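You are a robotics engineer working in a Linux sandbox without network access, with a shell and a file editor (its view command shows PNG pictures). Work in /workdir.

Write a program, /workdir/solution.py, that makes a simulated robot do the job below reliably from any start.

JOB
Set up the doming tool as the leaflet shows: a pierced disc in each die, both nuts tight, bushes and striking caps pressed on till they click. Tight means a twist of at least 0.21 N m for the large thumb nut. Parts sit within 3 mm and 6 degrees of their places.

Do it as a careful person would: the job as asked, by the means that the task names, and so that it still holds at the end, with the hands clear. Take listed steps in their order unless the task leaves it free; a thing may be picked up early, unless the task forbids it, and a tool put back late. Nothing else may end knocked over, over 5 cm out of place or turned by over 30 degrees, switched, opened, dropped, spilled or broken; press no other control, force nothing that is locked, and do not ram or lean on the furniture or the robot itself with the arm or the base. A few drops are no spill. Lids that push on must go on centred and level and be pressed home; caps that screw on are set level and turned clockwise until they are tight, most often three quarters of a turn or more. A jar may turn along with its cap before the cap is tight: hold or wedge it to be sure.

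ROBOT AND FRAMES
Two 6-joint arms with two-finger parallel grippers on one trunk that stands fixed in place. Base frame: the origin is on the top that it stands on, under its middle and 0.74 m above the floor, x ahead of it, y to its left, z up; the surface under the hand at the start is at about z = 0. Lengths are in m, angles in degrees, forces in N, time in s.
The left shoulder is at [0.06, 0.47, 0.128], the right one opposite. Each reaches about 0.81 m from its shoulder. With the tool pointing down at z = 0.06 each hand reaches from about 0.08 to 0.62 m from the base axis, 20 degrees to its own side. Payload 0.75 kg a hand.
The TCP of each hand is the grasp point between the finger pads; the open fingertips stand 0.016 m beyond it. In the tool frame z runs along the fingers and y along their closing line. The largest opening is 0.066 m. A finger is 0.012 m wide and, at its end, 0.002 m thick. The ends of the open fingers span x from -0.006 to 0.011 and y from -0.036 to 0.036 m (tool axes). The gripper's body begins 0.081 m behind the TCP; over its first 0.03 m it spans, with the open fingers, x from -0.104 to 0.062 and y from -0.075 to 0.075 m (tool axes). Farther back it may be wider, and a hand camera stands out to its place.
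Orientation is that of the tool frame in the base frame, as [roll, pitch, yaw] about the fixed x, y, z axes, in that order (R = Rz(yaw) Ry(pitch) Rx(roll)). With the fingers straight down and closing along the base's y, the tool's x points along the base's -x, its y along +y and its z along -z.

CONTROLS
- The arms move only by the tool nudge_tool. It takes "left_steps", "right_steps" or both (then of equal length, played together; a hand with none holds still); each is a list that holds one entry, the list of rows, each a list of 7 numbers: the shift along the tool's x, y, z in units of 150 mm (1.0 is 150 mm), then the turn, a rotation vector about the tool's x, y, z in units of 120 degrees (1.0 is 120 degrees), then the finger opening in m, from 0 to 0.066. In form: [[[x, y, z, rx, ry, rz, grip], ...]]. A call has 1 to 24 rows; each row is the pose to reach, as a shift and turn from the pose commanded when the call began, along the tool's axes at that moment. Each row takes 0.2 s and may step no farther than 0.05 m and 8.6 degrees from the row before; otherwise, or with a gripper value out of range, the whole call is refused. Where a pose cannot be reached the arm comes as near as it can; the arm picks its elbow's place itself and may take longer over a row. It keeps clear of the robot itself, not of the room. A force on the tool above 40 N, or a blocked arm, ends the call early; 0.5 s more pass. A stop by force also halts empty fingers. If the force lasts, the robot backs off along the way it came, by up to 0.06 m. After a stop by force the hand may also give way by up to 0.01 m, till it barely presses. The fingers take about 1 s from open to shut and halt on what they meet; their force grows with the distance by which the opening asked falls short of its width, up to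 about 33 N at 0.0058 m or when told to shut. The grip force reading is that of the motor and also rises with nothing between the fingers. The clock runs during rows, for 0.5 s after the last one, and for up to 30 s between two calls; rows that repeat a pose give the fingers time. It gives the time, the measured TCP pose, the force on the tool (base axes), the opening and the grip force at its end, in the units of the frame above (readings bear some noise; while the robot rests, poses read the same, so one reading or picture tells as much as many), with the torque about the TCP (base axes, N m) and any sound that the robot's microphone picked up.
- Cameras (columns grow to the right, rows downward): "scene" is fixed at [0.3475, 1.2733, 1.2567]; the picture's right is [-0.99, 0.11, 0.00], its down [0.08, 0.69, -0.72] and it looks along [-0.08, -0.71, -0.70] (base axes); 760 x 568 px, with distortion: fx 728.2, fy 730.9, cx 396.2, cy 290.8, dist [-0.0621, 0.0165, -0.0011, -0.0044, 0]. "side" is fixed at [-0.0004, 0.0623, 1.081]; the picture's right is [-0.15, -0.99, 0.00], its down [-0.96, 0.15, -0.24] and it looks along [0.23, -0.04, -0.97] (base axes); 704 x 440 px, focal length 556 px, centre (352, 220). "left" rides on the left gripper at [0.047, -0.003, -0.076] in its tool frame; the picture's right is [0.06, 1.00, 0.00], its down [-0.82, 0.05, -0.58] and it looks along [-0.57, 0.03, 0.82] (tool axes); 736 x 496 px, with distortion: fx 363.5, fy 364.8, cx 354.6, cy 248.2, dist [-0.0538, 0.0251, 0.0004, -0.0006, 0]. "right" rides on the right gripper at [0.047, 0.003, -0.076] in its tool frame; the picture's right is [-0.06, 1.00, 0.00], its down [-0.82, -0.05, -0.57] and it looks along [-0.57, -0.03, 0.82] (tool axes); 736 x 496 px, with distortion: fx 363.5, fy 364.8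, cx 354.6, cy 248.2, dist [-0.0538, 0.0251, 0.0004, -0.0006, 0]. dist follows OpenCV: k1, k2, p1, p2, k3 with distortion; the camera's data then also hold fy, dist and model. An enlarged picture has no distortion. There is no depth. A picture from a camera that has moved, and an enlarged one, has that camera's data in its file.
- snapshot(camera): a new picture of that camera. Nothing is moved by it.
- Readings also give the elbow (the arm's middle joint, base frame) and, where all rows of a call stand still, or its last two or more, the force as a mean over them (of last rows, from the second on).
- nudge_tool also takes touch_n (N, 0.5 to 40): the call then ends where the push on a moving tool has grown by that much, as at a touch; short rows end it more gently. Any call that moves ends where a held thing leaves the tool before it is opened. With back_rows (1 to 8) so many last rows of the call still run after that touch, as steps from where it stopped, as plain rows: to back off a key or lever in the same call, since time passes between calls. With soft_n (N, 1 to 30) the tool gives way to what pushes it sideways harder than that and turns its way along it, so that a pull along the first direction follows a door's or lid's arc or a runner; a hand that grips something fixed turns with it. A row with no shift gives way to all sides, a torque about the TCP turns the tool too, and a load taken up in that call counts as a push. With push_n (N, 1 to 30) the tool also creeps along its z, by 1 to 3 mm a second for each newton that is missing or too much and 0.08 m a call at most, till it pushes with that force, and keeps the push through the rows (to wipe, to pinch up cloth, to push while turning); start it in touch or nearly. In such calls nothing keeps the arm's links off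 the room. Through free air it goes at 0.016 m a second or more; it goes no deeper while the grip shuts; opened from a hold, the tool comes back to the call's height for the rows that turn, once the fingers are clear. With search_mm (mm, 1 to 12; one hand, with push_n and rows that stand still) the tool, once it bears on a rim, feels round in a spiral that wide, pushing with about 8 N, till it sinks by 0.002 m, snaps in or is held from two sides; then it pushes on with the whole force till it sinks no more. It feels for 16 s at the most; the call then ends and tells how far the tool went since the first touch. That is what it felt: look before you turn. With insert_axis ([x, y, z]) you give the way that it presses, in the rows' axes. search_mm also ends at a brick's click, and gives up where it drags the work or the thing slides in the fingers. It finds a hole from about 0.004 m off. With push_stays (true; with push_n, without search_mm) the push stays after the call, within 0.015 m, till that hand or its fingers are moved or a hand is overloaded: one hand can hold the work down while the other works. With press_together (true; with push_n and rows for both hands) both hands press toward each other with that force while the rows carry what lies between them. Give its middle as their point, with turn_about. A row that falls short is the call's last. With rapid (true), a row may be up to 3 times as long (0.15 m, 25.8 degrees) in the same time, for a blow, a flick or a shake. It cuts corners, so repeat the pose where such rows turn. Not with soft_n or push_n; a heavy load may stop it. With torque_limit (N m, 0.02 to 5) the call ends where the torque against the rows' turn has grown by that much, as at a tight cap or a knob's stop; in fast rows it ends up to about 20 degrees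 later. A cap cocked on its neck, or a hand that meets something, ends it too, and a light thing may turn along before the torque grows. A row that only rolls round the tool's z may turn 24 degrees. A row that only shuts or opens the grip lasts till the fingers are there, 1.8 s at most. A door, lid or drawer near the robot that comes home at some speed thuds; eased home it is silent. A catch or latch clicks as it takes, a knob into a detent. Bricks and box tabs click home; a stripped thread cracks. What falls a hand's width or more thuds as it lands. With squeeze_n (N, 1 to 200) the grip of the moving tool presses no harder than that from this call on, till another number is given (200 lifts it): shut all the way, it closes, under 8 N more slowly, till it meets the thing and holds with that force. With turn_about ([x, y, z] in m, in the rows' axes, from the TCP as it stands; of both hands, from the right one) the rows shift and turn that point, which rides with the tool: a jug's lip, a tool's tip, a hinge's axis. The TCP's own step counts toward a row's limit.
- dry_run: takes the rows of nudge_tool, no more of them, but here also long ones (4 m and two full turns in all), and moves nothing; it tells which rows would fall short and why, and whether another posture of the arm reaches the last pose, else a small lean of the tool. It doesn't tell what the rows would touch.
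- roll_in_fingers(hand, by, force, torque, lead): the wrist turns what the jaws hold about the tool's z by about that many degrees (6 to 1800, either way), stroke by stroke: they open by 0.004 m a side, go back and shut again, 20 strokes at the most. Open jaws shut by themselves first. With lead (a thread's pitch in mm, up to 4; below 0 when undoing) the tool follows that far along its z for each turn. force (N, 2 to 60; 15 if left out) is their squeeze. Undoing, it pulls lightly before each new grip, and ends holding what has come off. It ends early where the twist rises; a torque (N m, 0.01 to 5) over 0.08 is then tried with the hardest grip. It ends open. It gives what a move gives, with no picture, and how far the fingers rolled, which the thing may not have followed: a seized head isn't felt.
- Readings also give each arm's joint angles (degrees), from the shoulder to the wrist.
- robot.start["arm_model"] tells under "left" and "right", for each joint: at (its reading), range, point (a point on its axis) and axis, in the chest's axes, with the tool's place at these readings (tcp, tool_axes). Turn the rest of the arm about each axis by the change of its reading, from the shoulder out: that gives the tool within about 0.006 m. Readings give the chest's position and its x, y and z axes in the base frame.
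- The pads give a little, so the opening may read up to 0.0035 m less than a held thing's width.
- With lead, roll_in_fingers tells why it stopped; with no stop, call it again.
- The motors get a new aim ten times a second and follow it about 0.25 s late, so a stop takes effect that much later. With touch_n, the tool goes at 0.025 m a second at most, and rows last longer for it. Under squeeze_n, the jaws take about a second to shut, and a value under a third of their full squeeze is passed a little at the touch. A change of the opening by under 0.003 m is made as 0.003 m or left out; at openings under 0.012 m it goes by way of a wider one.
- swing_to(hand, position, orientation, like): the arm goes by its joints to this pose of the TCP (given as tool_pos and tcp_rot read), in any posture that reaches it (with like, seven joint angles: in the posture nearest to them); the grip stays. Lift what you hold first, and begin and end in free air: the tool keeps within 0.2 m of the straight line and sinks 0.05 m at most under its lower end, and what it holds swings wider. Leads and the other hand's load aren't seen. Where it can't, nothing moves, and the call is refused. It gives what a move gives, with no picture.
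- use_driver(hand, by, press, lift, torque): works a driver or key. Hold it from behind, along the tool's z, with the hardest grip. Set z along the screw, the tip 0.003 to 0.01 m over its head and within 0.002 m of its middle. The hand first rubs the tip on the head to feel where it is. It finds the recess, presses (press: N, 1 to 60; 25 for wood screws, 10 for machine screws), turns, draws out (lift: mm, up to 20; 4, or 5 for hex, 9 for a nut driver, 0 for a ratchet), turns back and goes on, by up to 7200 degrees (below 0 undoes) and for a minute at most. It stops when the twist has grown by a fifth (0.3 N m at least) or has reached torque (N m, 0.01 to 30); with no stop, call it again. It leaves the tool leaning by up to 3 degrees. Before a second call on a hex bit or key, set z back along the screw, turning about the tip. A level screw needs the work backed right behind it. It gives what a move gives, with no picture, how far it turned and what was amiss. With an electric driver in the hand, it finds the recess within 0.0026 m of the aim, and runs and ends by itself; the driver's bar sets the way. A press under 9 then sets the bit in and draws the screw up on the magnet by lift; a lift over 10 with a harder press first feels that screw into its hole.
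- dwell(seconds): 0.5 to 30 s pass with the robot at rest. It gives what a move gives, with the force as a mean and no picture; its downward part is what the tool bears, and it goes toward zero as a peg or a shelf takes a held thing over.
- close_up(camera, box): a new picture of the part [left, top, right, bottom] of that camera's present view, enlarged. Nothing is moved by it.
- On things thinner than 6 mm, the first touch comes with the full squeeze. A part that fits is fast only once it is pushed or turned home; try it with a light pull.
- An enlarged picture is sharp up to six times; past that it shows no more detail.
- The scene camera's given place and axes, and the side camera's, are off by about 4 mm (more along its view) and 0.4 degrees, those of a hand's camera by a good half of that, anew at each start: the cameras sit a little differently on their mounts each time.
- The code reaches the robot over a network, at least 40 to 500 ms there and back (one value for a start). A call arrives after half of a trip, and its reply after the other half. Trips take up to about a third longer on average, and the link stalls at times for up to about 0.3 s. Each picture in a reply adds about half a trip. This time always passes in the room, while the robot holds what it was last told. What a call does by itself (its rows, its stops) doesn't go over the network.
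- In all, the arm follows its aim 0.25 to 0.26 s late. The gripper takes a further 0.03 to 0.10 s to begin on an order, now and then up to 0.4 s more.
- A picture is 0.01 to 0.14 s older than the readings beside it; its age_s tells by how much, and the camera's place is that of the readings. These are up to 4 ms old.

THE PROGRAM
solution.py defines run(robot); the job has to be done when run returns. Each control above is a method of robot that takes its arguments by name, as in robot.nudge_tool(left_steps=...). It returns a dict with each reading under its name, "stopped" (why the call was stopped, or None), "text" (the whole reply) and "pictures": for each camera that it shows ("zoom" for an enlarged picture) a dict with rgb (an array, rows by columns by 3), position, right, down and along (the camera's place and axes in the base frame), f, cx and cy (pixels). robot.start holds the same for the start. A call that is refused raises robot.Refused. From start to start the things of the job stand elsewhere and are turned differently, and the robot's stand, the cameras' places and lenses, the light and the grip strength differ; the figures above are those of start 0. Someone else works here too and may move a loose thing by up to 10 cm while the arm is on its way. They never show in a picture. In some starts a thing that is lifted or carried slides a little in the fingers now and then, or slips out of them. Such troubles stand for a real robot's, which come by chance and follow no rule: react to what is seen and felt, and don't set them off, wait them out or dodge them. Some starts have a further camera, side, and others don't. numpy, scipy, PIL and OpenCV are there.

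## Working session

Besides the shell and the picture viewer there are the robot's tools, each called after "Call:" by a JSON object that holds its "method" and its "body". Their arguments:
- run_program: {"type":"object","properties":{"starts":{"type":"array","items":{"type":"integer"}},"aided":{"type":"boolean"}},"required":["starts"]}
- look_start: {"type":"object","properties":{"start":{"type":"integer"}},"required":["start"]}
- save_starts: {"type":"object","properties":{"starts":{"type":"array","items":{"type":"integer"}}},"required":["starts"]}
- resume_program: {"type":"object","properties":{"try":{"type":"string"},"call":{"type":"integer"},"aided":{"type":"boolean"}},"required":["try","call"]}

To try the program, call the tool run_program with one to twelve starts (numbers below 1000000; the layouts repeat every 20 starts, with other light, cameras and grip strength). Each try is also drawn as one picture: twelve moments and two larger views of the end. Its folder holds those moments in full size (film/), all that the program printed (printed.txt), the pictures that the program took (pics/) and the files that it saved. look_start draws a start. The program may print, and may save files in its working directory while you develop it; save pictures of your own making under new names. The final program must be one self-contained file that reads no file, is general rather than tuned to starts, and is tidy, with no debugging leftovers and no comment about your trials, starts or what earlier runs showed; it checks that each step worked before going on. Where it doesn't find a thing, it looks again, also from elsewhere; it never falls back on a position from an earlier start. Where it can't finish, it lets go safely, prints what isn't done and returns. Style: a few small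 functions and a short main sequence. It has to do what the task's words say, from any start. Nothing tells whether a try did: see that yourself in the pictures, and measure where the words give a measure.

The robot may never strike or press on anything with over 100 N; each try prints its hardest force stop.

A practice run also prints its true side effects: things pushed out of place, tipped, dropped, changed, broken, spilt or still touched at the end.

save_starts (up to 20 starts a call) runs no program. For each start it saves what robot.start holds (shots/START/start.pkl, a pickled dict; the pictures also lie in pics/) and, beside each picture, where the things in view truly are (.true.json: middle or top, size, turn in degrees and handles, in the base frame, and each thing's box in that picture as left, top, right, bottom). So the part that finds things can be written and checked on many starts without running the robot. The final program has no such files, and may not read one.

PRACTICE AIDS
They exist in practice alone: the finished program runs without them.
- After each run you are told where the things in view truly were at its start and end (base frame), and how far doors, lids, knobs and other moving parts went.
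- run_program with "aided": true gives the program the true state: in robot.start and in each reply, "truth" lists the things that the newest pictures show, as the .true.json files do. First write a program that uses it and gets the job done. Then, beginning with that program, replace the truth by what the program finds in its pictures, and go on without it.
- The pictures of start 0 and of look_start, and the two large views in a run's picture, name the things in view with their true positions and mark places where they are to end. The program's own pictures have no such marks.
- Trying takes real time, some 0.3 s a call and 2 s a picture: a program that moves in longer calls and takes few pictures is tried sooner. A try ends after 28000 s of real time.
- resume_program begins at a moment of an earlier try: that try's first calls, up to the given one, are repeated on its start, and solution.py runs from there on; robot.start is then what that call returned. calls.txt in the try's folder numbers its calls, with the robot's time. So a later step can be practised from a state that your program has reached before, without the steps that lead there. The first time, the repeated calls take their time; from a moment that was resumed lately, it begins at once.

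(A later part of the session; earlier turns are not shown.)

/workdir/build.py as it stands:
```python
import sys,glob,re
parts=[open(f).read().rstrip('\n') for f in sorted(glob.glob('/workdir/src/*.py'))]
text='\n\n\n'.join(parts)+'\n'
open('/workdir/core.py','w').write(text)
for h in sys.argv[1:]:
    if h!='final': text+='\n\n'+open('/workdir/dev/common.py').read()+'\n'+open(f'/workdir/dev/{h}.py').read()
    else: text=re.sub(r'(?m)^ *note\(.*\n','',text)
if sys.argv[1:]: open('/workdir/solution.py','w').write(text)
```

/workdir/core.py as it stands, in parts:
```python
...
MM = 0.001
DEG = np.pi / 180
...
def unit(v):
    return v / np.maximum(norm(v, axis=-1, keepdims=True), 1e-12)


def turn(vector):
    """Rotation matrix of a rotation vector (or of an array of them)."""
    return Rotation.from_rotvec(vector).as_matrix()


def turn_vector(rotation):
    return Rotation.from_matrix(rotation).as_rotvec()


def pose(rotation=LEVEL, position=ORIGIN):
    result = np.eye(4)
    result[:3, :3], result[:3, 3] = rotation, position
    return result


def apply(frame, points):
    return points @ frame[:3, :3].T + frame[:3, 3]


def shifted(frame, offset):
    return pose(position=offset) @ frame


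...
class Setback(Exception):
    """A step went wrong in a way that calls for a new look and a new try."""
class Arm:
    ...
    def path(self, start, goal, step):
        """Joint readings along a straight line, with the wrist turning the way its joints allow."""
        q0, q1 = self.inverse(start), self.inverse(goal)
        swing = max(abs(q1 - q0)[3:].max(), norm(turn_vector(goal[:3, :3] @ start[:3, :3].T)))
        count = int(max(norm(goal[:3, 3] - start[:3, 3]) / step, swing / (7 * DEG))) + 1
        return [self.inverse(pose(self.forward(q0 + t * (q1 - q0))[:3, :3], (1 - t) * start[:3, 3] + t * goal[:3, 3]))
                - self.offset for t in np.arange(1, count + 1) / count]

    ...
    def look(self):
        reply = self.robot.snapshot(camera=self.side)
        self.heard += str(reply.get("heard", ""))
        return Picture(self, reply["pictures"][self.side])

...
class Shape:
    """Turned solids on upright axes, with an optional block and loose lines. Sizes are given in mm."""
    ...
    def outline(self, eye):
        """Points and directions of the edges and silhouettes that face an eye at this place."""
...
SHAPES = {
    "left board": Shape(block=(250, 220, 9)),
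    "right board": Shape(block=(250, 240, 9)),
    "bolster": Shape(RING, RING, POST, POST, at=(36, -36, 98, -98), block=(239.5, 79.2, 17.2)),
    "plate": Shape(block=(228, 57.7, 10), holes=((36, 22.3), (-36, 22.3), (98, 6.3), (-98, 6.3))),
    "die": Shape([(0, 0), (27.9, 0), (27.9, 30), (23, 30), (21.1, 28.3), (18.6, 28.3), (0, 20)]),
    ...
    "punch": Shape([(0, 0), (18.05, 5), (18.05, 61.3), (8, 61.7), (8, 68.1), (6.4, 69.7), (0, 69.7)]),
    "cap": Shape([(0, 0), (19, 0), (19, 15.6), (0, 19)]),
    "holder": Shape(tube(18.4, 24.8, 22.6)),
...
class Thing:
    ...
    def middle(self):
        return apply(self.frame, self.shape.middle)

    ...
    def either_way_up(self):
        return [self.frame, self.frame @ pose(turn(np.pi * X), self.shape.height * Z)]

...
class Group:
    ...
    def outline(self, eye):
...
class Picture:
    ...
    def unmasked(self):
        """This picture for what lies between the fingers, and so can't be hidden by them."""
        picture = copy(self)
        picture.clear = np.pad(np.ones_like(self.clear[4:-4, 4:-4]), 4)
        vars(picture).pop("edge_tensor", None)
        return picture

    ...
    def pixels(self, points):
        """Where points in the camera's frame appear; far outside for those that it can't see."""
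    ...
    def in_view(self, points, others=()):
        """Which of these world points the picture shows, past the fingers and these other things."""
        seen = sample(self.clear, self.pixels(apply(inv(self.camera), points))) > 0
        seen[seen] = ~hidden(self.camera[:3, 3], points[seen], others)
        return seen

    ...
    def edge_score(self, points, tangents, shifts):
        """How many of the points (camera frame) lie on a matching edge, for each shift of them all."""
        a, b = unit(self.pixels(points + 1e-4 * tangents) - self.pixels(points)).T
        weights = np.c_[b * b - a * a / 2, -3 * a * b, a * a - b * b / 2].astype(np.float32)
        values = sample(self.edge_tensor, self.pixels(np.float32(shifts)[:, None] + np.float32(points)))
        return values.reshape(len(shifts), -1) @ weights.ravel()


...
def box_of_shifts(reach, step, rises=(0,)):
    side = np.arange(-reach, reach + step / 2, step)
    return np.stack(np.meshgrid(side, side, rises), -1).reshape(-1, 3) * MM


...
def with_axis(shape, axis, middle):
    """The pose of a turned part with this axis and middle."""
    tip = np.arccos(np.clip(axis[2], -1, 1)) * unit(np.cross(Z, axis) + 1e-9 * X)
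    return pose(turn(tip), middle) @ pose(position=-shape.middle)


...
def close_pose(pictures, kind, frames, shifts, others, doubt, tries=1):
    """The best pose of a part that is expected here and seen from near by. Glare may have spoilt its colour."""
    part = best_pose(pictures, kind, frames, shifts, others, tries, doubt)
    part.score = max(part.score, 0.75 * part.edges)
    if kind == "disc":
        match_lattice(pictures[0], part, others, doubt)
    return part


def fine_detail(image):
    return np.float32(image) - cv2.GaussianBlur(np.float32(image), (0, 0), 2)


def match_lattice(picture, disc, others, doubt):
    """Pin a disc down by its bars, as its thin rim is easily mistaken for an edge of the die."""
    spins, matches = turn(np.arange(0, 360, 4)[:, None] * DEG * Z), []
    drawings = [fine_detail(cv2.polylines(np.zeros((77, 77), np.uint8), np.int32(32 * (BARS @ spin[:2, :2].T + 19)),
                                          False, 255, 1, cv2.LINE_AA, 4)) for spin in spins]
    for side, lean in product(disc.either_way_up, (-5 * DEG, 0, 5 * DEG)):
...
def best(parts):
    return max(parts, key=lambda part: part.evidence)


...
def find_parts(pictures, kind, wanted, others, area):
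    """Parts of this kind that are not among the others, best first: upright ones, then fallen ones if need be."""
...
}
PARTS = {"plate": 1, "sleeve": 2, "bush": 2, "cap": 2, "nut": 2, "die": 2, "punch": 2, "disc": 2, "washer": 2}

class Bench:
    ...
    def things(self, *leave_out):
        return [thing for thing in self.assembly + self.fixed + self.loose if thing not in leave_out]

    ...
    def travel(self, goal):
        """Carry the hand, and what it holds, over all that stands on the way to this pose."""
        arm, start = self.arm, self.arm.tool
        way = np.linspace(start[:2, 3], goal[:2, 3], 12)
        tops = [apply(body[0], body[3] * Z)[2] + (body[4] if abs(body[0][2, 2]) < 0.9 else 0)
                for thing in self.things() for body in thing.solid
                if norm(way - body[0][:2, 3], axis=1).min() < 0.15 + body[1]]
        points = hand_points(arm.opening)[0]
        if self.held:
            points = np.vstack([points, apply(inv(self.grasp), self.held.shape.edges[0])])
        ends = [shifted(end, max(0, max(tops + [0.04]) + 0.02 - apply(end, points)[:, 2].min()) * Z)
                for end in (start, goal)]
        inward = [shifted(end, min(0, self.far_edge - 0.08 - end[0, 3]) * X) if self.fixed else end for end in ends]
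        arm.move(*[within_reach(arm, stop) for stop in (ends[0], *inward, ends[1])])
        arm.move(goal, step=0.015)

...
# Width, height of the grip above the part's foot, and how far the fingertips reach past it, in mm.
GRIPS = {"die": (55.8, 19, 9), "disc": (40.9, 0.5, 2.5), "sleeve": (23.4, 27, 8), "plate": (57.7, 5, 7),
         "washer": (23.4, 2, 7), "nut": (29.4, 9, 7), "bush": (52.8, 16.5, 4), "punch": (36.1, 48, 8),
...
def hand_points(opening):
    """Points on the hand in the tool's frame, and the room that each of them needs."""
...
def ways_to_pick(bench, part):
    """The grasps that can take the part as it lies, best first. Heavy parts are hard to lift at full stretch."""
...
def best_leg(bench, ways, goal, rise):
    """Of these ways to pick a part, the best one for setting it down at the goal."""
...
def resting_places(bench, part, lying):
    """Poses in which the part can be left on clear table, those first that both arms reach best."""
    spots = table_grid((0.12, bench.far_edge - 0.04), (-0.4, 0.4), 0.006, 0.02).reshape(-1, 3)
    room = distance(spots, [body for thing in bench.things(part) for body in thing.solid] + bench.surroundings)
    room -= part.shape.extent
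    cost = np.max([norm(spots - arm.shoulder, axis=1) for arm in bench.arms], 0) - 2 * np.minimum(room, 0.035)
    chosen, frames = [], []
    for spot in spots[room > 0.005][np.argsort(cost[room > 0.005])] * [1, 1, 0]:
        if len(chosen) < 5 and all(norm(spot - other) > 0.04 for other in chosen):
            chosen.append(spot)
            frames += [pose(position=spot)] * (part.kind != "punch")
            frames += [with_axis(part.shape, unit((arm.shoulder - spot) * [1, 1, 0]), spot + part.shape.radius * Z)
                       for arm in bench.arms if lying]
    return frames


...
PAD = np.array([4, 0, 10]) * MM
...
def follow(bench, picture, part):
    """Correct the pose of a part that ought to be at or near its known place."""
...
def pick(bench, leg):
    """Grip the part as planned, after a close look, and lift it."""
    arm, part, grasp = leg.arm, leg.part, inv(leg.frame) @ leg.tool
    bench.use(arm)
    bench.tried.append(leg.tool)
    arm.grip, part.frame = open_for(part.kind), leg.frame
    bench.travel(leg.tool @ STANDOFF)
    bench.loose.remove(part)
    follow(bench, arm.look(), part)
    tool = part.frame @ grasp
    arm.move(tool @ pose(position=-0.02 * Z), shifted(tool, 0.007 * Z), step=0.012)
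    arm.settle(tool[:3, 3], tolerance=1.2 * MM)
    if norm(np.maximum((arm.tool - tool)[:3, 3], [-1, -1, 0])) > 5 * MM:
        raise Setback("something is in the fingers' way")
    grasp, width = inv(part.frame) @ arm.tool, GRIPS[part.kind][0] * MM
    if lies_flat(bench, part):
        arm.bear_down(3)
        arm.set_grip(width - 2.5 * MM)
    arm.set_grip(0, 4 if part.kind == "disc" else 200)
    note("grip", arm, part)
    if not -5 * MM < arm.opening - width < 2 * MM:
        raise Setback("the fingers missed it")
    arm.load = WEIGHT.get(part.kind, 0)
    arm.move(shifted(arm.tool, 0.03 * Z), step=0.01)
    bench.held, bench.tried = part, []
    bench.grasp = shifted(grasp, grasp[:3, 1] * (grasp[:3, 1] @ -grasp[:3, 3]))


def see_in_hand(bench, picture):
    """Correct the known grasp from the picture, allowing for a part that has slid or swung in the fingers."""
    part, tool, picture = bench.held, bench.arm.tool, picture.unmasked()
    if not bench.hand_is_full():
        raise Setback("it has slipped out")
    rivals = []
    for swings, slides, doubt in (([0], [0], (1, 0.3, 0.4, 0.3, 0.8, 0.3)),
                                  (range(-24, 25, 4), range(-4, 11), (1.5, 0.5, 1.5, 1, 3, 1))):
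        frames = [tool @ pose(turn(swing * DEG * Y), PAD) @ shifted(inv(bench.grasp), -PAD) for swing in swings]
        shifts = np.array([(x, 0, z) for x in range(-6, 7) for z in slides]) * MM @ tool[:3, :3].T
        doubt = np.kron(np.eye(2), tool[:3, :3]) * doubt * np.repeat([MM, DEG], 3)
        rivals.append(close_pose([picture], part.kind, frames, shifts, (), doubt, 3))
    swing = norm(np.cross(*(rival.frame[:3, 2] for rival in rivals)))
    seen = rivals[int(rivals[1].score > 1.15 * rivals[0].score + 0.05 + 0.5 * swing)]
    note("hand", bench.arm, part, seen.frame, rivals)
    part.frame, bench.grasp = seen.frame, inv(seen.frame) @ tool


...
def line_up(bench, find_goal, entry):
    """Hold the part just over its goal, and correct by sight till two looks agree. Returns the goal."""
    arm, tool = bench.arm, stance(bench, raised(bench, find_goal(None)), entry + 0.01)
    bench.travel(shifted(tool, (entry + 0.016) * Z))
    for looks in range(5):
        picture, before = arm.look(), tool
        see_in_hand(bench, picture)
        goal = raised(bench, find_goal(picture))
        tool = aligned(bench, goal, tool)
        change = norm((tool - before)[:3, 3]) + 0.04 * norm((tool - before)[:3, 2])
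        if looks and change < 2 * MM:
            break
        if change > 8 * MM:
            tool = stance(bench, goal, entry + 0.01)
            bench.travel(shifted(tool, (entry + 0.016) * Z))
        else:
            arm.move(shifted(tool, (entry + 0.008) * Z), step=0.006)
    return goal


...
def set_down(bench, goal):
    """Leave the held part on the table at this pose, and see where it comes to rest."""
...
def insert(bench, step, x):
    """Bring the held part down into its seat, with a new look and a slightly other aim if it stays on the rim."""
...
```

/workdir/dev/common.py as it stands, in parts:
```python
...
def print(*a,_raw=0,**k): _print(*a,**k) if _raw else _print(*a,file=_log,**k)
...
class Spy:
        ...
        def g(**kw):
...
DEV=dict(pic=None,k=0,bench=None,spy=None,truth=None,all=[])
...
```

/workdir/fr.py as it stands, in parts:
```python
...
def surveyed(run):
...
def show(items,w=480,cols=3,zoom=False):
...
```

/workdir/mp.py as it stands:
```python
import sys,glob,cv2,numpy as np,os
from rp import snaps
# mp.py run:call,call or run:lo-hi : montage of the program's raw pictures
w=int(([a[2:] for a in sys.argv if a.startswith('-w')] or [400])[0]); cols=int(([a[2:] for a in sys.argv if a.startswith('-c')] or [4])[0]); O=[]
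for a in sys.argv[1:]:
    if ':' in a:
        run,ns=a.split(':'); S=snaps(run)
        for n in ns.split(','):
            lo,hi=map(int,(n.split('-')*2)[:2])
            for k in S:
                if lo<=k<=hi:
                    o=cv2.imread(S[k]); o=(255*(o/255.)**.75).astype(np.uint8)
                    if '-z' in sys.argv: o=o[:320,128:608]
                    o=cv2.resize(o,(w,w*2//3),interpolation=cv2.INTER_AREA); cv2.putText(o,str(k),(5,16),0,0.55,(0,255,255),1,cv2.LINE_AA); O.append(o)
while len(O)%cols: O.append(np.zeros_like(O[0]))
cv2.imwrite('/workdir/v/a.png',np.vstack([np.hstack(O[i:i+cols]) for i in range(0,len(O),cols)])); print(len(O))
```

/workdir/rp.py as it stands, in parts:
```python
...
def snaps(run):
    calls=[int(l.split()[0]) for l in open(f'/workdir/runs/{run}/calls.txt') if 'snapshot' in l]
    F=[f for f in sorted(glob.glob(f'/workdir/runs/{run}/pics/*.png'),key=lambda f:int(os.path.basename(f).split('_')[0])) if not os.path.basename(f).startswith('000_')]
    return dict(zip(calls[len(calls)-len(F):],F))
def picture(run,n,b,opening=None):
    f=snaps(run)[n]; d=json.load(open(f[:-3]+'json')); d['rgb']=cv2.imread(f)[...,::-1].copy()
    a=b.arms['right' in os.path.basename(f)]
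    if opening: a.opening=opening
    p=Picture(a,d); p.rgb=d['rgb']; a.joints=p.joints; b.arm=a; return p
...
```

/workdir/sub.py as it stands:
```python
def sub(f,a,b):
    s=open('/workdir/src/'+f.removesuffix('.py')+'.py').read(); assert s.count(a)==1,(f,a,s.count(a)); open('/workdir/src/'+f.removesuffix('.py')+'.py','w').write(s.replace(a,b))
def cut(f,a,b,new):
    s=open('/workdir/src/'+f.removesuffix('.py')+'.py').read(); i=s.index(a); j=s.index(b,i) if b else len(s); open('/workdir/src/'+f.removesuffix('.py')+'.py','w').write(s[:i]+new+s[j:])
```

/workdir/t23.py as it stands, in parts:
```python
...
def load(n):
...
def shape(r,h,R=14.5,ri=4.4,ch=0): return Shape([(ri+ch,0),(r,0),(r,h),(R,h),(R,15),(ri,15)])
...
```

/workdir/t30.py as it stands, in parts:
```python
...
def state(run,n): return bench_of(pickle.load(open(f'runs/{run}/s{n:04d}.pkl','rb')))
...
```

View /workdir/v/a.png

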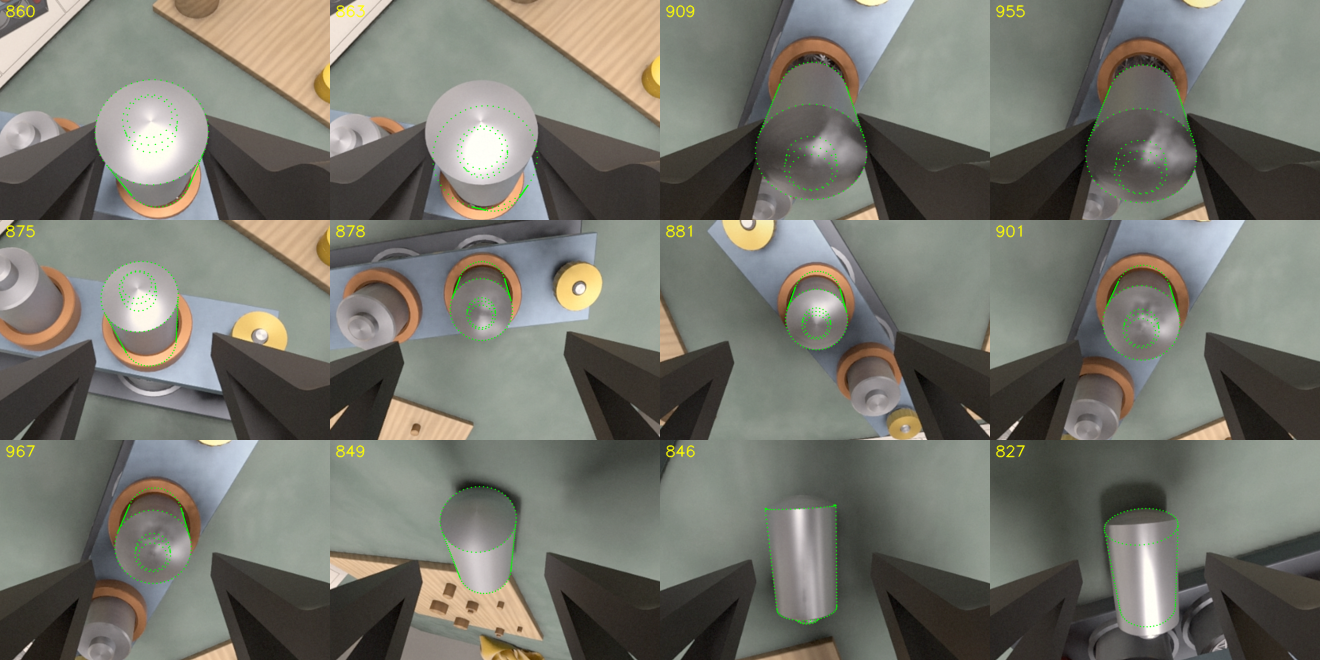

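```bash
cd /workdir && grep -h -E "cap" runs/048_start87/log.txt | grep -E "DROP|leg|found" | cut -c1-150; grep -E "leg cap" runs/04[3-7]*/log.txt | awk '{for(i=1;i<=NF;i++) if($i=="lean" && $(i+1)>35) print}' | cut -c6-140; python3 - <<'EOF'
import pickle,glob,numpy as np,sys
sys.path.insert(0,'/workdir')
from core import *
R=[]
for f in sorted(glob.glob('/workdir/runs/04[34]_*/ck*.pkl')):
    st=pickle.load(open(f,'rb'))
    if st['done']==0:
        p=[fr for k,fr in st['loose'] if k=='plate'][0]; g=inv(st['fixed'][1][1])@p
        R.append([*g[:3,3]/MM,(np.degrees(np.arctan2(g[1,0],g[0,0]))+90)%180-90])
np.set_printoptions(precision=0,suppress=True,linewidth=200); print(np.array(R).T)
EOF
```

```text
   35   68s l  found pla[351,-406,25]0.64 sle[230,223,30]1.45 sle[303,99,20]T57:1.25 bus[353,-218,20]1.33 bus[320,-314,21]1.29 cap[245,-317,16]1.30 ca
   71  157s l  found pla[351,-406,25]0.64 sle[230,223,30]1.45 sle[303,99,20]T57:1.25 bus[353,-218,20]1.33 bus[320,-314,21]1.29 cap[245,-317,16]1.30 ca
  250  474s r  found bus[353,-218,20]1.33 bus[320,-314,21]1.29 cap[245,-317,16]1.30 cap[268,-206,16]1.30 nut[235,328,16]1.36 nut[249,275,17]1.35 pun[4
  340  634s r  found bus[353,-218,20]1.33 bus[320,-314,21]1.29 cap[245,-317,16]1.30 cap[268,-206,16]1.30 nut[235,328,16]1.36 nut[249,275,17]1.35 pun[4
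  566 1050s r  found bus[353,-218,20]1.33 bus[320,-314,21]1.29 cap[245,-317,16]1.30 cap[268,-206,16]1.30 pun[429,-131,18]T89:1.43 pun[438,-320,47]1.42
  589 1097s r  found bus[353,-218,20]1.33 bus[320,-314,21]1.29 cap[245,-317,16]1.30 cap[268,-206,16]1.30 pun[429,-131,18]T89:1.43 pun[438,-320,47]1.42
  612 1148s r  found bus[353,-218,20]1.33 bus[320,-314,21]1.29 cap[245,-317,16]1.30 cap[268,-206,16]1.30 pun[429,-131,18]T89:1.43 pun[438,-320,47]1.42
  651 1230s r  found bus[353,-218,20]1.33 bus[320,-314,21]1.29 cap[245,-317,16]1.30 cap[268,-206,16]1.30 pun[429,-131,18]T89:1.43 pun[438,-320,47]1.42
  899 1710s r  found cap[245,-317,16]1.30 cap[268,-206,16]1.30 pun[429,-131,18]T89:1.43 pun[438,-320,47]1.42 bus[185,-46,11]T179:1.34 
 1020 1940s r  found cap[245,-317,16]1.30 cap[268,-206,16]1.30 pun[425,-96,17]T92:1.34 
 1078 2052s r  leg cap [244.7 -317.3 16.3] lean 2 tool 2 pitch 0 cost 0.0 
 1114 2107s r  leg cap [267.8 -206.0 16.3] lean 1 tool 1 pitch 0 cost 0.0 
DROP 1124 cap
 1147 2174s r  found cap[266,-204,16]1.31 
 1147 2174s r  leg cap [266.5 -204.0 16.1] lean 1 tool 1 pitch 0 cost 0.0 
[[  1.   0.   0.   0.   0.   0.   0.   0.   0.   0.  -0.   0.   0.  -0.   0.   0.   0.   0.   0.   0.]
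 [-85. -85. -85. -85. -85. -85. -85. -85. -86. -85. -85. -85. -85. -85. -85. -85. -85. -85. -85. -85.]
 [ 21.  19.  20.  21.  21.  20.  20.  21.  21.  21.  21.  21.  21.  21.  21.  21.  20.  21.  21.  20.]
 [  0.  -0.   0.  -0.   0.   0.  -0.   0.   0.  -0.   0.  -0.   0.  -0.   0.  -0.  -0.  -0.  -0.  -0.]]
```

```bash
cd /workdir && cat > /tmp/ed.py <<'EOF'
import sys; sys.path.insert(0,'/workdir')
from sub import *
# plate: room to swing, rails as resting place
sub('70_bench','''        points = hand_points(arm.opening)[0]
        if self.held:
            points = np.vstack([points, apply(inv(self.grasp), self.held.shape.edges[0])])
        ends = [shifted(end, max(0, max(tops + [0.04]) + 0.02 - apply(end, points)[:, 2].min()) * Z)
                for end in (start, goal)]
''','''        points, level = hand_points(arm.opening)[0], max(tops + [0.04]) + 0.02
        if self.held:
            points = np.vstack([points, apply(inv(self.grasp), self.held.shape.edges[0])])
            level += DROOP.get(self.held.kind, 0)
        ends = [shifted(end, max(0, level - apply(end, points)[:, 2].min()) * Z) for end in (start, goal)]
''')
sub('70_bench','''PARTS = {''','''PLATE_ON_RAILS = pose(position=np.array([0, -85, 21]) * MM)
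# How far the end of a long part may drop, if it swings in the fingers.
DROOP = {"plate": 0.04}
PARTS = {''')
sub('75_plan','''    """Poses in which the part can be left on clear table, those first that both arms reach best."""
''','''    """Poses in which the part can be left on clear table, those first that both arms reach best."""
    if part.kind == "plate":
        return [bench.fixed[1].frame @ PLATE_ON_RAILS]
''')
sub('80_handle','''    bench.travel(shifted(tool, (entry + 0.016) * Z))
    for looks''','''    overhead = (entry + 0.016 + DROOP.get(bench.held.kind, 0)) * Z
    bench.travel(shifted(tool, overhead))
    for looks''')
sub('80_handle','''            bench.travel(shifted(tool, (entry + 0.016) * Z))
''','''            bench.travel(shifted(tool, overhead))
''')
sub('80_handle','''    rivals = []
    for swings, slides, doubt in (([0], [0], (1, 0.3, 0.4, 0.3, 0.8, 0.3)),
                                  (range(-24, 25, 4), range(-4, 11), (1.5, 0.5, 1.5, 1, 3, 1))):
''','''    rivals, wide = [], range(-48, 49, 2) if part.kind == "plate" else range(-24, 25, 4)
    for swings, slides, doubt in (([0], [0], (1, 0.3, 0.4, 0.3, 0.8, 0.3)),
                                  (wide, range(-4, 11), (1.5, 0.5, 1.5, 1, 3, 1))):
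''')
# punch: which end is which
sub('60_find','''        match_lattice(pictures[0], part, others, doubt)
    return part
''','''        match_lattice(pictures[0], part, others, doubt)
    if kind == "punch" and part.score > 0.8 and lacks_spigot(pictures[0], part, others):
        part.frame = part.either_way_up[1] @ pose(position=3.4 * MM * Z)
    return part


def lacks_spigot(picture, punch, others):
    """Whether a punch plainly shows its smooth dome at the end where its spigot ought to be."""
    points, tangents = picture.outline(punch.shape, punch.frame, others)
    spigot, seen = (points[:, 2] > 61.5 * MM) & (norm(points[:, :2], axis=1) < 9 * MM), inv(picture.camera) @ punch.frame
    points, tangents = apply(seen, points[spigot]), tangents[spigot] @ seen[:3, :3].T
    return len(points) > 40 and picture.edge_score(points, tangents, box_of_shifts(1.5, 0.5)).max() < 0.22 * len(points)
''')
sub('80_handle','''    follow(bench, arm.look(), part)
    tool = part.frame @ grasp
''','''    follow(bench, arm.look(), part)
    if part.frame[:3, 2] @ leg.frame[:3, 2] < 0:
        bench.loose.append(part)
        raise Setback("it lies the other way round")
    tool = part.frame @ grasp
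''')
EOF
python3 /tmp/ed.py && python3 build.py && cat > t33.py <<'EOF'
from fr import *
import core,time; core.note=lambda *a:None
np.set_printoptions(precision=1,suppress=True,linewidth=200)
run='049_start114'; b,P=surveyed(run); items=[]
G=pose(np.diag([-1.,1,-1]),np.array([4,0,14])*MM); b.held=Thing('plate',G); b.grasp=inv(G)
for n in (204,204,206,208,210):
    p=picture(run,n,b,0.057); b.arm.stopped=''; t=time.time(); see_in_hand(b,p); g=inv(b.grasp)
    print(n,g[:3,3]/MM,turn_vector(g[:3,:3]@G[:3,:3].T)/DEG,round(time.time()-t,1)); items.append((p,[Thing('plate',b.held.frame)],str(n)))
run='049_start115'; b,P=surveyed(run)
p=picture(run,955,b,.034); b.arm.stopped=''; T=b.arm.tool; b.held=Thing('punch',pose(position=apply(T,PAD)-48*MM*Z)); b.grasp=inv(b.held.frame)@T
see_in_hand(b,p); print(b.held.frame[:3,2]); items.append((p.unmasked(),[b.held],'955'))
show(items,400,3)
EOF
python3 t33.py
```

```text
fit 0.6974022854965347
204 [ 6.7 -0.  24.6] [  0.6 -42.8   0.3] 0.1
204 [ 6.7 -0.2 25.2] [  0.8 -43.3   0.3] 0.1
206 [ 6.4 -0.2 25.4] [  1.  -43.5   0.3] 0.1
208 [ 6.2 -0.2 25.4] [  1.  -43.6   0.4] 0.2
210 [ 6.3 -0.3 25.3] [  1.2 -43.7   0.3] 0.2
fit 0.7523185481564246
[ 0.  0. -1.]
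```

View /workdir/v/a.png

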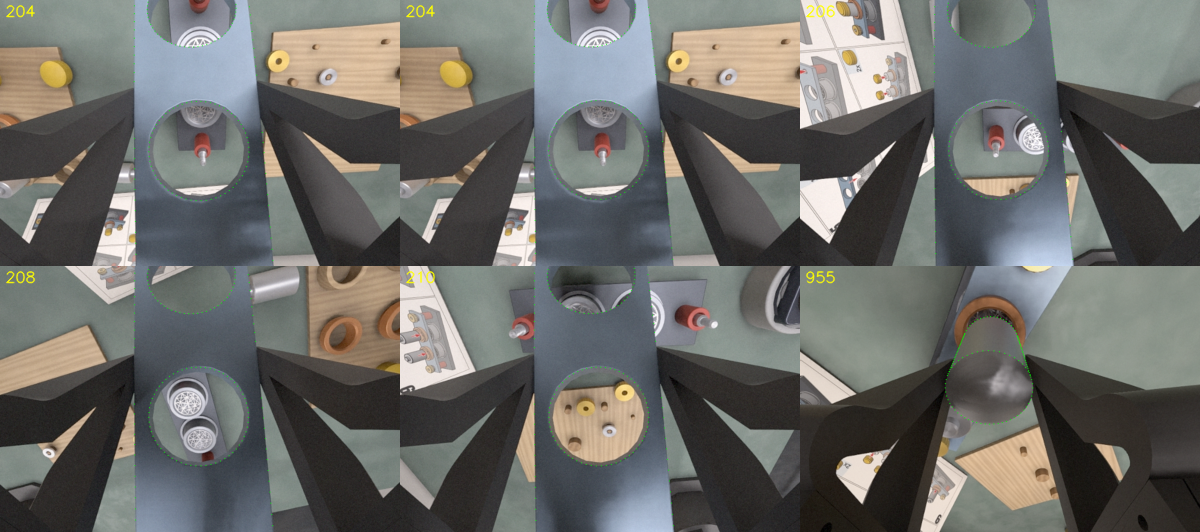

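```bash
cd /workdir && python3 - <<'EOF'
from sub import *
sub('75_plan','"plate": (57.7, 5, 7)','"plate": (57.7, 5, 11)')
sub('60_find','''    points, tangents = picture.outline(punch.shape, punch.frame, others)
    spigot, seen = (points[:, 2] > 61.5 * MM) & (norm(points[:, :2], axis=1) < 9 * MM), inv(picture.camera) @ punch.frame
''','''    (points, tangents), seen = picture.outline(punch.shape, punch.frame, others), inv(picture.camera) @ punch.frame
    spigot = (points[:, 2] > 61.5 * MM) & (norm(points[:, :2], axis=1) < 9 * MM)
''')
EOF
cat > dev/e53.py <<'EOF'
_pick=pick
def turn_over(bench,part,lean):
    ways=ways_to_pick(bench,part); goals=[]
    for spot in [f[:3,3]*[1,1,0] for f in resting_places(bench,part,False)]:
        for a in ([0] if lean==180 else range(0,360,45)):
            ax=-Z if lean==180 else np.array([np.cos(a*DEG),np.sin(a*DEG),0]); f=with_axis(part.shape,ax,spot); goals.append(shifted(f,-Thing(part.kind,f).lowest*Z))
    leg=min((best_leg(bench,ways,g,0.03) for g in goals),key=lambda l:l.cost); print('TURN',lean,leg.cost)
    if leg.arm: _pick(bench,leg); set_down(bench,leg.goal)
def pick(bench,leg):
    kind=leg.part.kind
    if DEV.get(kind): return _pick(bench,leg)
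    if kind=='plate':
        DEV[kind]=1; g=inv(leg.frame)@leg.tool; s=(-1)**DEV['seed']
        leg=leg._replace(tool=leg.tool@pose(turn(s*22*DEG*Y),PAD)@pose(position=-PAD)); _pick(bench,leg); bench.grasp=g; print('SWUNG plate',s); return
    if kind=='punch' and leg.frame[2,2]<.5:
        DEV[kind]=1; leg.part.frame=leg.part.either_way_up[1]@pose(position=3.4*MM*Z); print('FLIPPED belief'); raise Setback('dev flip')
    if kind=='cap':
        DEV[kind]=1; turn_over(bench,leg.part,90); turn_over(bench,leg.part,180); bench.loose.remove(leg.part); print('TURNED cap',DEV['spy'].n); raise Setback('dev cap')
    return _pick(bench,leg)
_run=run
def run(robot):
    DEV['limit']=1250; DEV['seed']=int(abs(robot.start['left_tool_pos'][0]*1e4)+abs(robot.start['right_tool_pos'][1]*1e4))
    _run(robot)
EOF
python3 build.py e53
```

```text
(no output)
```

Call:
{"method": "run_program", "body": {"starts": [114,104]}}

```text
start 114: the program ran to its end; ended at 1603 s after 846 calls; force stops 0; side effects: none; picture: runs/050_start114/film.png
truly, at the start (base frame, m): die bolster middle [0.231, 0.006, 0.046], turned 3.0 degrees; guide plate middle [0.276, -0.4, 0.026], turned -4.0 degrees; cup die middle [0.368, 0.234, 0.024], turned 166.0 degrees; pierced disc middle [0.3, 0.305, 0.024], turned -90.0 degrees; post sleeve middle [0.36, 0.174, 0.03], turned 80.0 degrees; thick washer middle [0.235, 0.315, 0.021], turned -90.0 degrees; doming punch middle [0.383, -0.147, 0.018], turned -5.0 degrees; cup die middle [0.366, 0.104, 0.021], turned -107.0 degrees; pierced disc middle [0.3, 0.23, 0.024], turned -90.0 degrees; post sleeve middle [0.248, 0.25, 0.03], turned -103.0 degrees; thick washer middle [0.235, 0.2, 0.021], turned -90.0 degrees;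 doming punch middle [0.369, -0.321, 0.044], turned -94.0 degrees; large thumb nut middle [0.208, 0.125, 0.017], turned 84.0 degrees; guide bush middle [0.287, -0.231, 0.02], turned -94.0 degrees; striking cap middle [0.201, -0.196, 0.019], turned 63.0 degrees; large thumb nut middle [0.27, 0.148, 0.017], turned -45.0 degrees
truly, at the end (base frame, m): die bolster middle [0.231, 0.006, 0.046], turned 3.0 degrees; guide plate middle [0.23, 0.006, 0.065], turned 3.0 degrees; cup die middle [0.267, 0.009, 0.033], turned -176.0 degrees; pierced disc middle [0.195, 0.004, 0.046], turned -147.0 degrees; post sleeve middle [0.328, 0.011, 0.039], turned 82.0 degrees; thick washer middle [0.133, 0.0, 0.072], turned -76.0 degrees; doming punch middle [0.194, 0.004, 0.082], turned -83.0 degrees; cup die middle [0.195, 0.004, 0.033], turned -31.0 degrees; pierced disc middle [0.268, 0.008, 0.046], turned -87.0 degrees; post sleeve middle [0.133, 0.0, 0.039], turned -42.0 degrees; thick washer middle [0.328, 0.012, 0.072], turned -88.0 degrees; doming punch middle [0.266, 0.007, 0.082], turned -75.0 degrees; large thumb nut middle [0.328, 0.012, 0.081], turned 115.0 degrees; guide bush middle [0.194, 0.004, 0.071], turned -75.0 degrees; striking cap middle [0.266, 0.007, 0.118], turned 52.0 degrees; large thumb nut middle [0.133, 0.001, 0.081], turned 70.0 degrees

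start 104: the program ran to its end; ended at 1417 s after 816 calls; force stops 1, the hardest at 40 N; side effects: none; picture: runs/050_start104/film.png
truly, at the start (base frame, m): die bolster middle [0.282, -0.135, 0.046], turned -166.0 degrees; guide plate middle [0.345, -0.505, 0.026], turned 0.0 degrees; cup die middle [0.434, 0.207, 0.024], turned 88.0 degrees; pierced disc middle [0.349, 0.204, 0.024], turned -93.0 degrees; post sleeve middle [0.356, 0.043, 0.03], turned -161.0 degrees; thick washer middle [0.285, 0.218, 0.021], turned -93.0 degrees; doming punch middle [0.44, -0.242, 0.018], turned -1.0 degrees; cup die middle [0.422, 0.073, 0.024], turned -93.0 degrees; pierced disc middle [0.345, 0.129, 0.024], turned -93.0 degrees; post sleeve middle [0.22, 0.115, 0.03], turned -104.0 degrees; thick washer middle [0.278, 0.103, 0.021], turned -93.0 degrees; doming punch middle [0.408, -0.385, 0.044], turned 175.0 degrees; large thumb nut middle [0.271, 0.171, 0.017], turned 80.0 degrees; guide bush middle [0.327, -0.314, 0.02], turned -144.0 degrees; striking cap middle [0.26, -0.335, 0.019], turned -90.0 degrees; large thumb nut middle [0.224, 0.041, 0.017], turned -23.0 degrees
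truly, at the end (base frame, m): die bolster middle [0.282, -0.135, 0.046], turned -166.0 degrees; guide plate middle [0.282, -0.135, 0.065], turned 14.0 degrees; cup die middle [0.317, -0.126, 0.033], turned -47.0 degrees; pierced disc middle [0.246, -0.144, 0.046], turned -110.0 degrees; post sleeve middle [0.377, -0.111, 0.039], turned 169.0 degrees; thick washer middle [0.187, -0.158, 0.072], turned 101.0 degrees; doming punch middle [0.246, -0.144, 0.082], turned -56.0 degrees; cup die middle [0.246, -0.143, 0.033], turned -94.0 degrees; pierced disc middle [0.316, -0.126, 0.046], turned 100.0 degrees; post sleeve middle [0.187, -0.158, 0.039], turned -105.0 degrees; thick washer middle [0.377, -0.112, 0.072], turned 109.0 degrees; doming punch middle [0.317, -0.127, 0.082], turned -126.0 degrees; large thumb nut middle [0.187, -0.158, 0.081], turned -90.0 degrees; guide bush middle [0.247, -0.144, 0.071], turned -115.0 degrees; striking cap middle [0.246, -0.144, 0.12], turned -47.0 degrees; large thumb nut middle [0.377, -0.112, 0.081], turned -58.0 degrees
```

```bash
cd /workdir; for r in 050_start114 050_start104; do echo "-- $r"; grep -E "SWUNG|FLIP|TURN|plate (hand|lowered|grip)|^[a-z]+:|leg (punch|cap)|found|STOP|DONE|GAVE|snap" runs/$r/log.txt | grep -v " 3[0-9] .* found" | cut -c1-150; done
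```

```text
-- 050_start114
  191  357s r plate grip open 57.5 [-0.3 -0.1 9.5]
SWUNG plate -1
  195  365s r plate hand [-1.2 0.2 0.3][0.4 5.3 0.1] 0.50 1.22 SLID
  197  368s r plate hand [0.2 -0.4 -0.1][0.1 0.1 0.0] 1.25 1.25 
  209  386s r plate hand [-0.1 0.3 -0.0][0.0 2.9 -0.3] 0.49 1.26 SLID
  211  390s r plate hand [0.1 0.0 0.3][-0.1 -0.1 0.1] 1.27 1.27 
   HEARD 571 snap
   HEARD 609 snap
  610 1134s r  leg punch [363.5 -324.9 45.7] lean 0 tool 0 pitch 0 cost 0.0 
  634 1173s r  leg punch [376.5 -147.4 18.7] lean 90 tool 41 pitch 50 cost 5.9 
FLIPPED belief
punch: dev flip
  652 1214s l  found cap[195,-200,18]1.38 cap[191,-314,17]1.15 pun[376,-156,19]T90:1.13 
  652 1214s r  leg punch [375.8 -155.8 18.7] lean 90 tool 41 pitch 50 cost 5.2 
punch: it isn't where it should be
  682 1286s r  found cap[195,-200,18]1.38 cap[191,-314,17]1.15 pun[296,-77,18]T92:1.29 
  682 1286s r  leg punch [295.8 -77.0 18.2] lean 92 tool 14 pitch 80 cost 9.9 STAGE [278.5 -87.6 18.0][-0.5 -0.9 0.0]
  701 1326s r  leg punch [260.5 -119.9 17.8] lean 91 tool 43 pitch 50 cost 6.8 
  729 1375s r  leg cap [190.7 -313.8 17.1] lean 0 tool 0 pitch 0 cost 0.0 
TURN 90 4.702159349361992
TURN 180 inf
TURNED cap 751
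cap: dev cap
  775 1470s r  found cap[195,-200,18]1.38 cap[248,-97,20]T91:1.09 
  775 1470s r  leg cap [194.8 -199.5 17.5] lean 3 tool 3 pitch 0 cost 0.0 
   HEARD 812 snap
  813 1536s r  leg cap [247.7 -96.9 20.3] lean 91 tool 41 pitch 50 cost 4.9 
   HEARD 833 snap
DONE
-- 050_start104
   STOP 48 nudge_tool stopped in row 2 (left hand): the force on the tool passed its limit a [0.3089, -0.1277, 0.0383] [4.3, -10.9, -0.5] [70.9, 56.7,
  198  334s r plate grip open 57.4 [-0.7 0.9 9.2]
SWUNG plate -1
  202  342s r plate hand [-0.8 0.0 -1.5][-0.6 21.3 1.1] 0.26 1.28 SLID
  205  346s r plate hand [0.6 -0.1 0.2][0.2 -0.0 -0.0] 1.25 1.24 
   HEARD 554 snap
   HEARD 592 snap
  593 1031s r  leg punch [409.0 -385.9 45.9] lean 1 tool 1 pitch 0 cost 0.0 
  619 1069s r  leg punch [440.9 -240.5 18.1] lean 90 tool 14 pitch 90 cost 10.1 STAGE [209.9 -76.0 18.0][-0.3 1.0 0.0]
FLIPPED belief
punch: dev flip
  637 1106s l  found cap[282,-404,16]1.35 cap[260,-336,16]1.34 pun[441,-249,18]T90:1.47 
  637 1106s r  leg punch [440.9 -248.9 18.1] lean 90 tool 42 pitch 50 cost 5.6 
punch: it lies the other way round
  660 1157s r  found cap[282,-404,16]1.35 cap[260,-336,16]1.34 pun[439,-240,16]T90:1.47 
  660 1157s r  leg punch [439.1 -239.5 16.2] lean 90 tool 14 pitch 90 cost 10.1 STAGE [209.9 -76.0 18.0][-0.3 1.0 0.0]
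  683 1196s l  leg punch [201.5 -35.9 17.2] lean 89 tool 41 pitch 50 cost 6.7 
  725 1265s r  leg cap [281.6 -404.3 16.2] lean 1 tool 1 pitch 0 cost 0.0 
TURN 90 4.720812505283478
cap: it isn't where it should be
  753 1324s r  found cap[260,-336,16]1.34 cap[368,-440,16]1.37 
  753 1324s r  leg cap [368.2 -440.4 16.0] lean 1 tool 1 pitch 0 cost 0.0 
   HEARD 772 snap
  783 1368s r  leg cap [260.4 -335.9 16.0] lean 2 tool 2 pitch 0 cost 0.0 
   HEARD 801 snap
DONE
```

```bash
cd /workdir && cat > t34.py <<'EOF'
from fr import *
from t30 import state
run='050_start114'; b=state(run,809 if 809 in snaps(run) else [n for n in snaps(run) if 780<n<812][-1]); cap=[t for t in b.loose if t.kind=='cap'][0]; O=[]
for n in [n for n in snaps(run) if 745<n<822]:
    bb=state(run,n); p=picture(run,n,bb); v=unit(p.camera[:3,3]-cap.middle)@cap.frame[:3,2]
    if p.in_view(cap.middle[None])[0] and v<-.15:
        u=p.pixels(apply(inv(p.camera),cap.middle[None]))[0]; r=max(20,int(363*.03/norm(p.camera[:3,3]-cap.middle)))
        o=cv2.resize(cv2.getRectSubPix(p.rgb,(2*r,2*r),tuple(map(float,u))),(240,240),interpolation=cv2.INTER_CUBIC); cv2.putText(o,'%d %.2f'%(n,v),(4,14),0,.5,(255,255,255)); O.append(o)
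print(len(O)); cv2.imwrite('v/a.png',np.hstack(O[:5])[...,::-1])
EOF
python3 t34.py
```

```text
2
```

View /workdir/v/a.png

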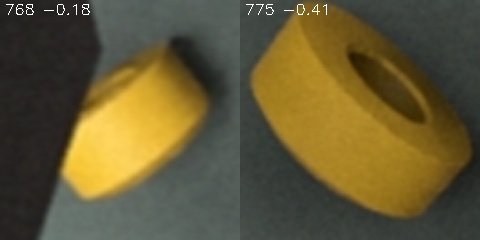

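```bash
cd /workdir && cat > t35.py <<'EOF'
from fr import *
import core,sys; core.note=lambda *a:None
from t30 import state
old=SHAPES['cap']; new=Shape([(8.6, 0), (19, 0), (19, 15.6), (0, 19), (0, 9), (8.6, 9)])
def both(P,b,others,area,wanted):
    out=[]
    for sh in (old,new):
        SHAPES['cap']=sh; out.append(' '.join('%s T%.0f %.2f'%((t.middle/MM).round().astype(int).tolist(),np.arccos(np.clip(t.frame[2,2],-1,1))/DEG,t.score) for t in find_parts(P,'cap',wanted,others,area)))
    return out
run='050_start114'; S=[n for n in snaps(run) if 752<n<776]; b=state(run,S[-1]); P=[picture(run,n,state(run,n)) for n in S[-8:-2]]
print(both(P,b,b.things(),((.07,.45),(-.5,.3)),1))
for run in sorted(glob.glob('runs/049_*')):
    run=os.path.basename(run); b,P=surveyed(run); area=(0.07,b.far_edge+.025),(b.fixed[1].frame[1,3]-.28,b.fixed[0].frame[1,3]+.26)
    a,c=both(P,b,b.things(),area,2); print(run[-3:],'same' if a==c else (a,c))
EOF
python3 t35.py | grep -v ^fit; python3 - <<'EOF'
import sys; sys.path.insert(0,'/workdir')
from rp import *
S=snaps('049_start120'); T={int(l.split()[0]):float(l.split()[1]) for l in open('/workdir/runs/049_start120/calls.txt')}
print(' '.join(f'{n}' for n in S if 640<n<960))
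EOF
```

```text
['[248, -97, 20] T91 1.09', '[247, -96, 19] T93 1.10']
112 same
113 same
114 same
115 same
116 same
117 same
118 ('[191, -332, 18] T2 1.43 [200, -233, 17] T2 1.38', '[191, -332, 18] T2 1.43 [200, -233, 17] T2 1.38 [178, 196, 8] T3 0.88')
119 same
120 same
121 same
122 same
123 same
644 647 663 671 673 684 686 699 701 713 715 723 728 731 736 743 745 751 756 766 768 775 777 789 792 803 805 813 815 822 824 834 836 845 847 860 862 870 872 882 887 889 891 893 895 897 903 913 915 923 925 938 944 952 954
```

```bash
cd /workdir && python3 - <<'EOF'
from sub import *
sub('30_shapes','Shape([(0, 0), (19, 0), (19, 15.6), (0, 19)])','Shape([(8.6, 0), (19, 0), (19, 15.6), (0, 19), (0, 9), (8.6, 9)])')
EOF
python3 build.py; python3 mp.py 049_start120:663,671,673,684,686,723,728,731,736,743,745,751,756,766,768,775,777,789,792,803,813,872,882,903 -c6 -w260
```

```text
24
```

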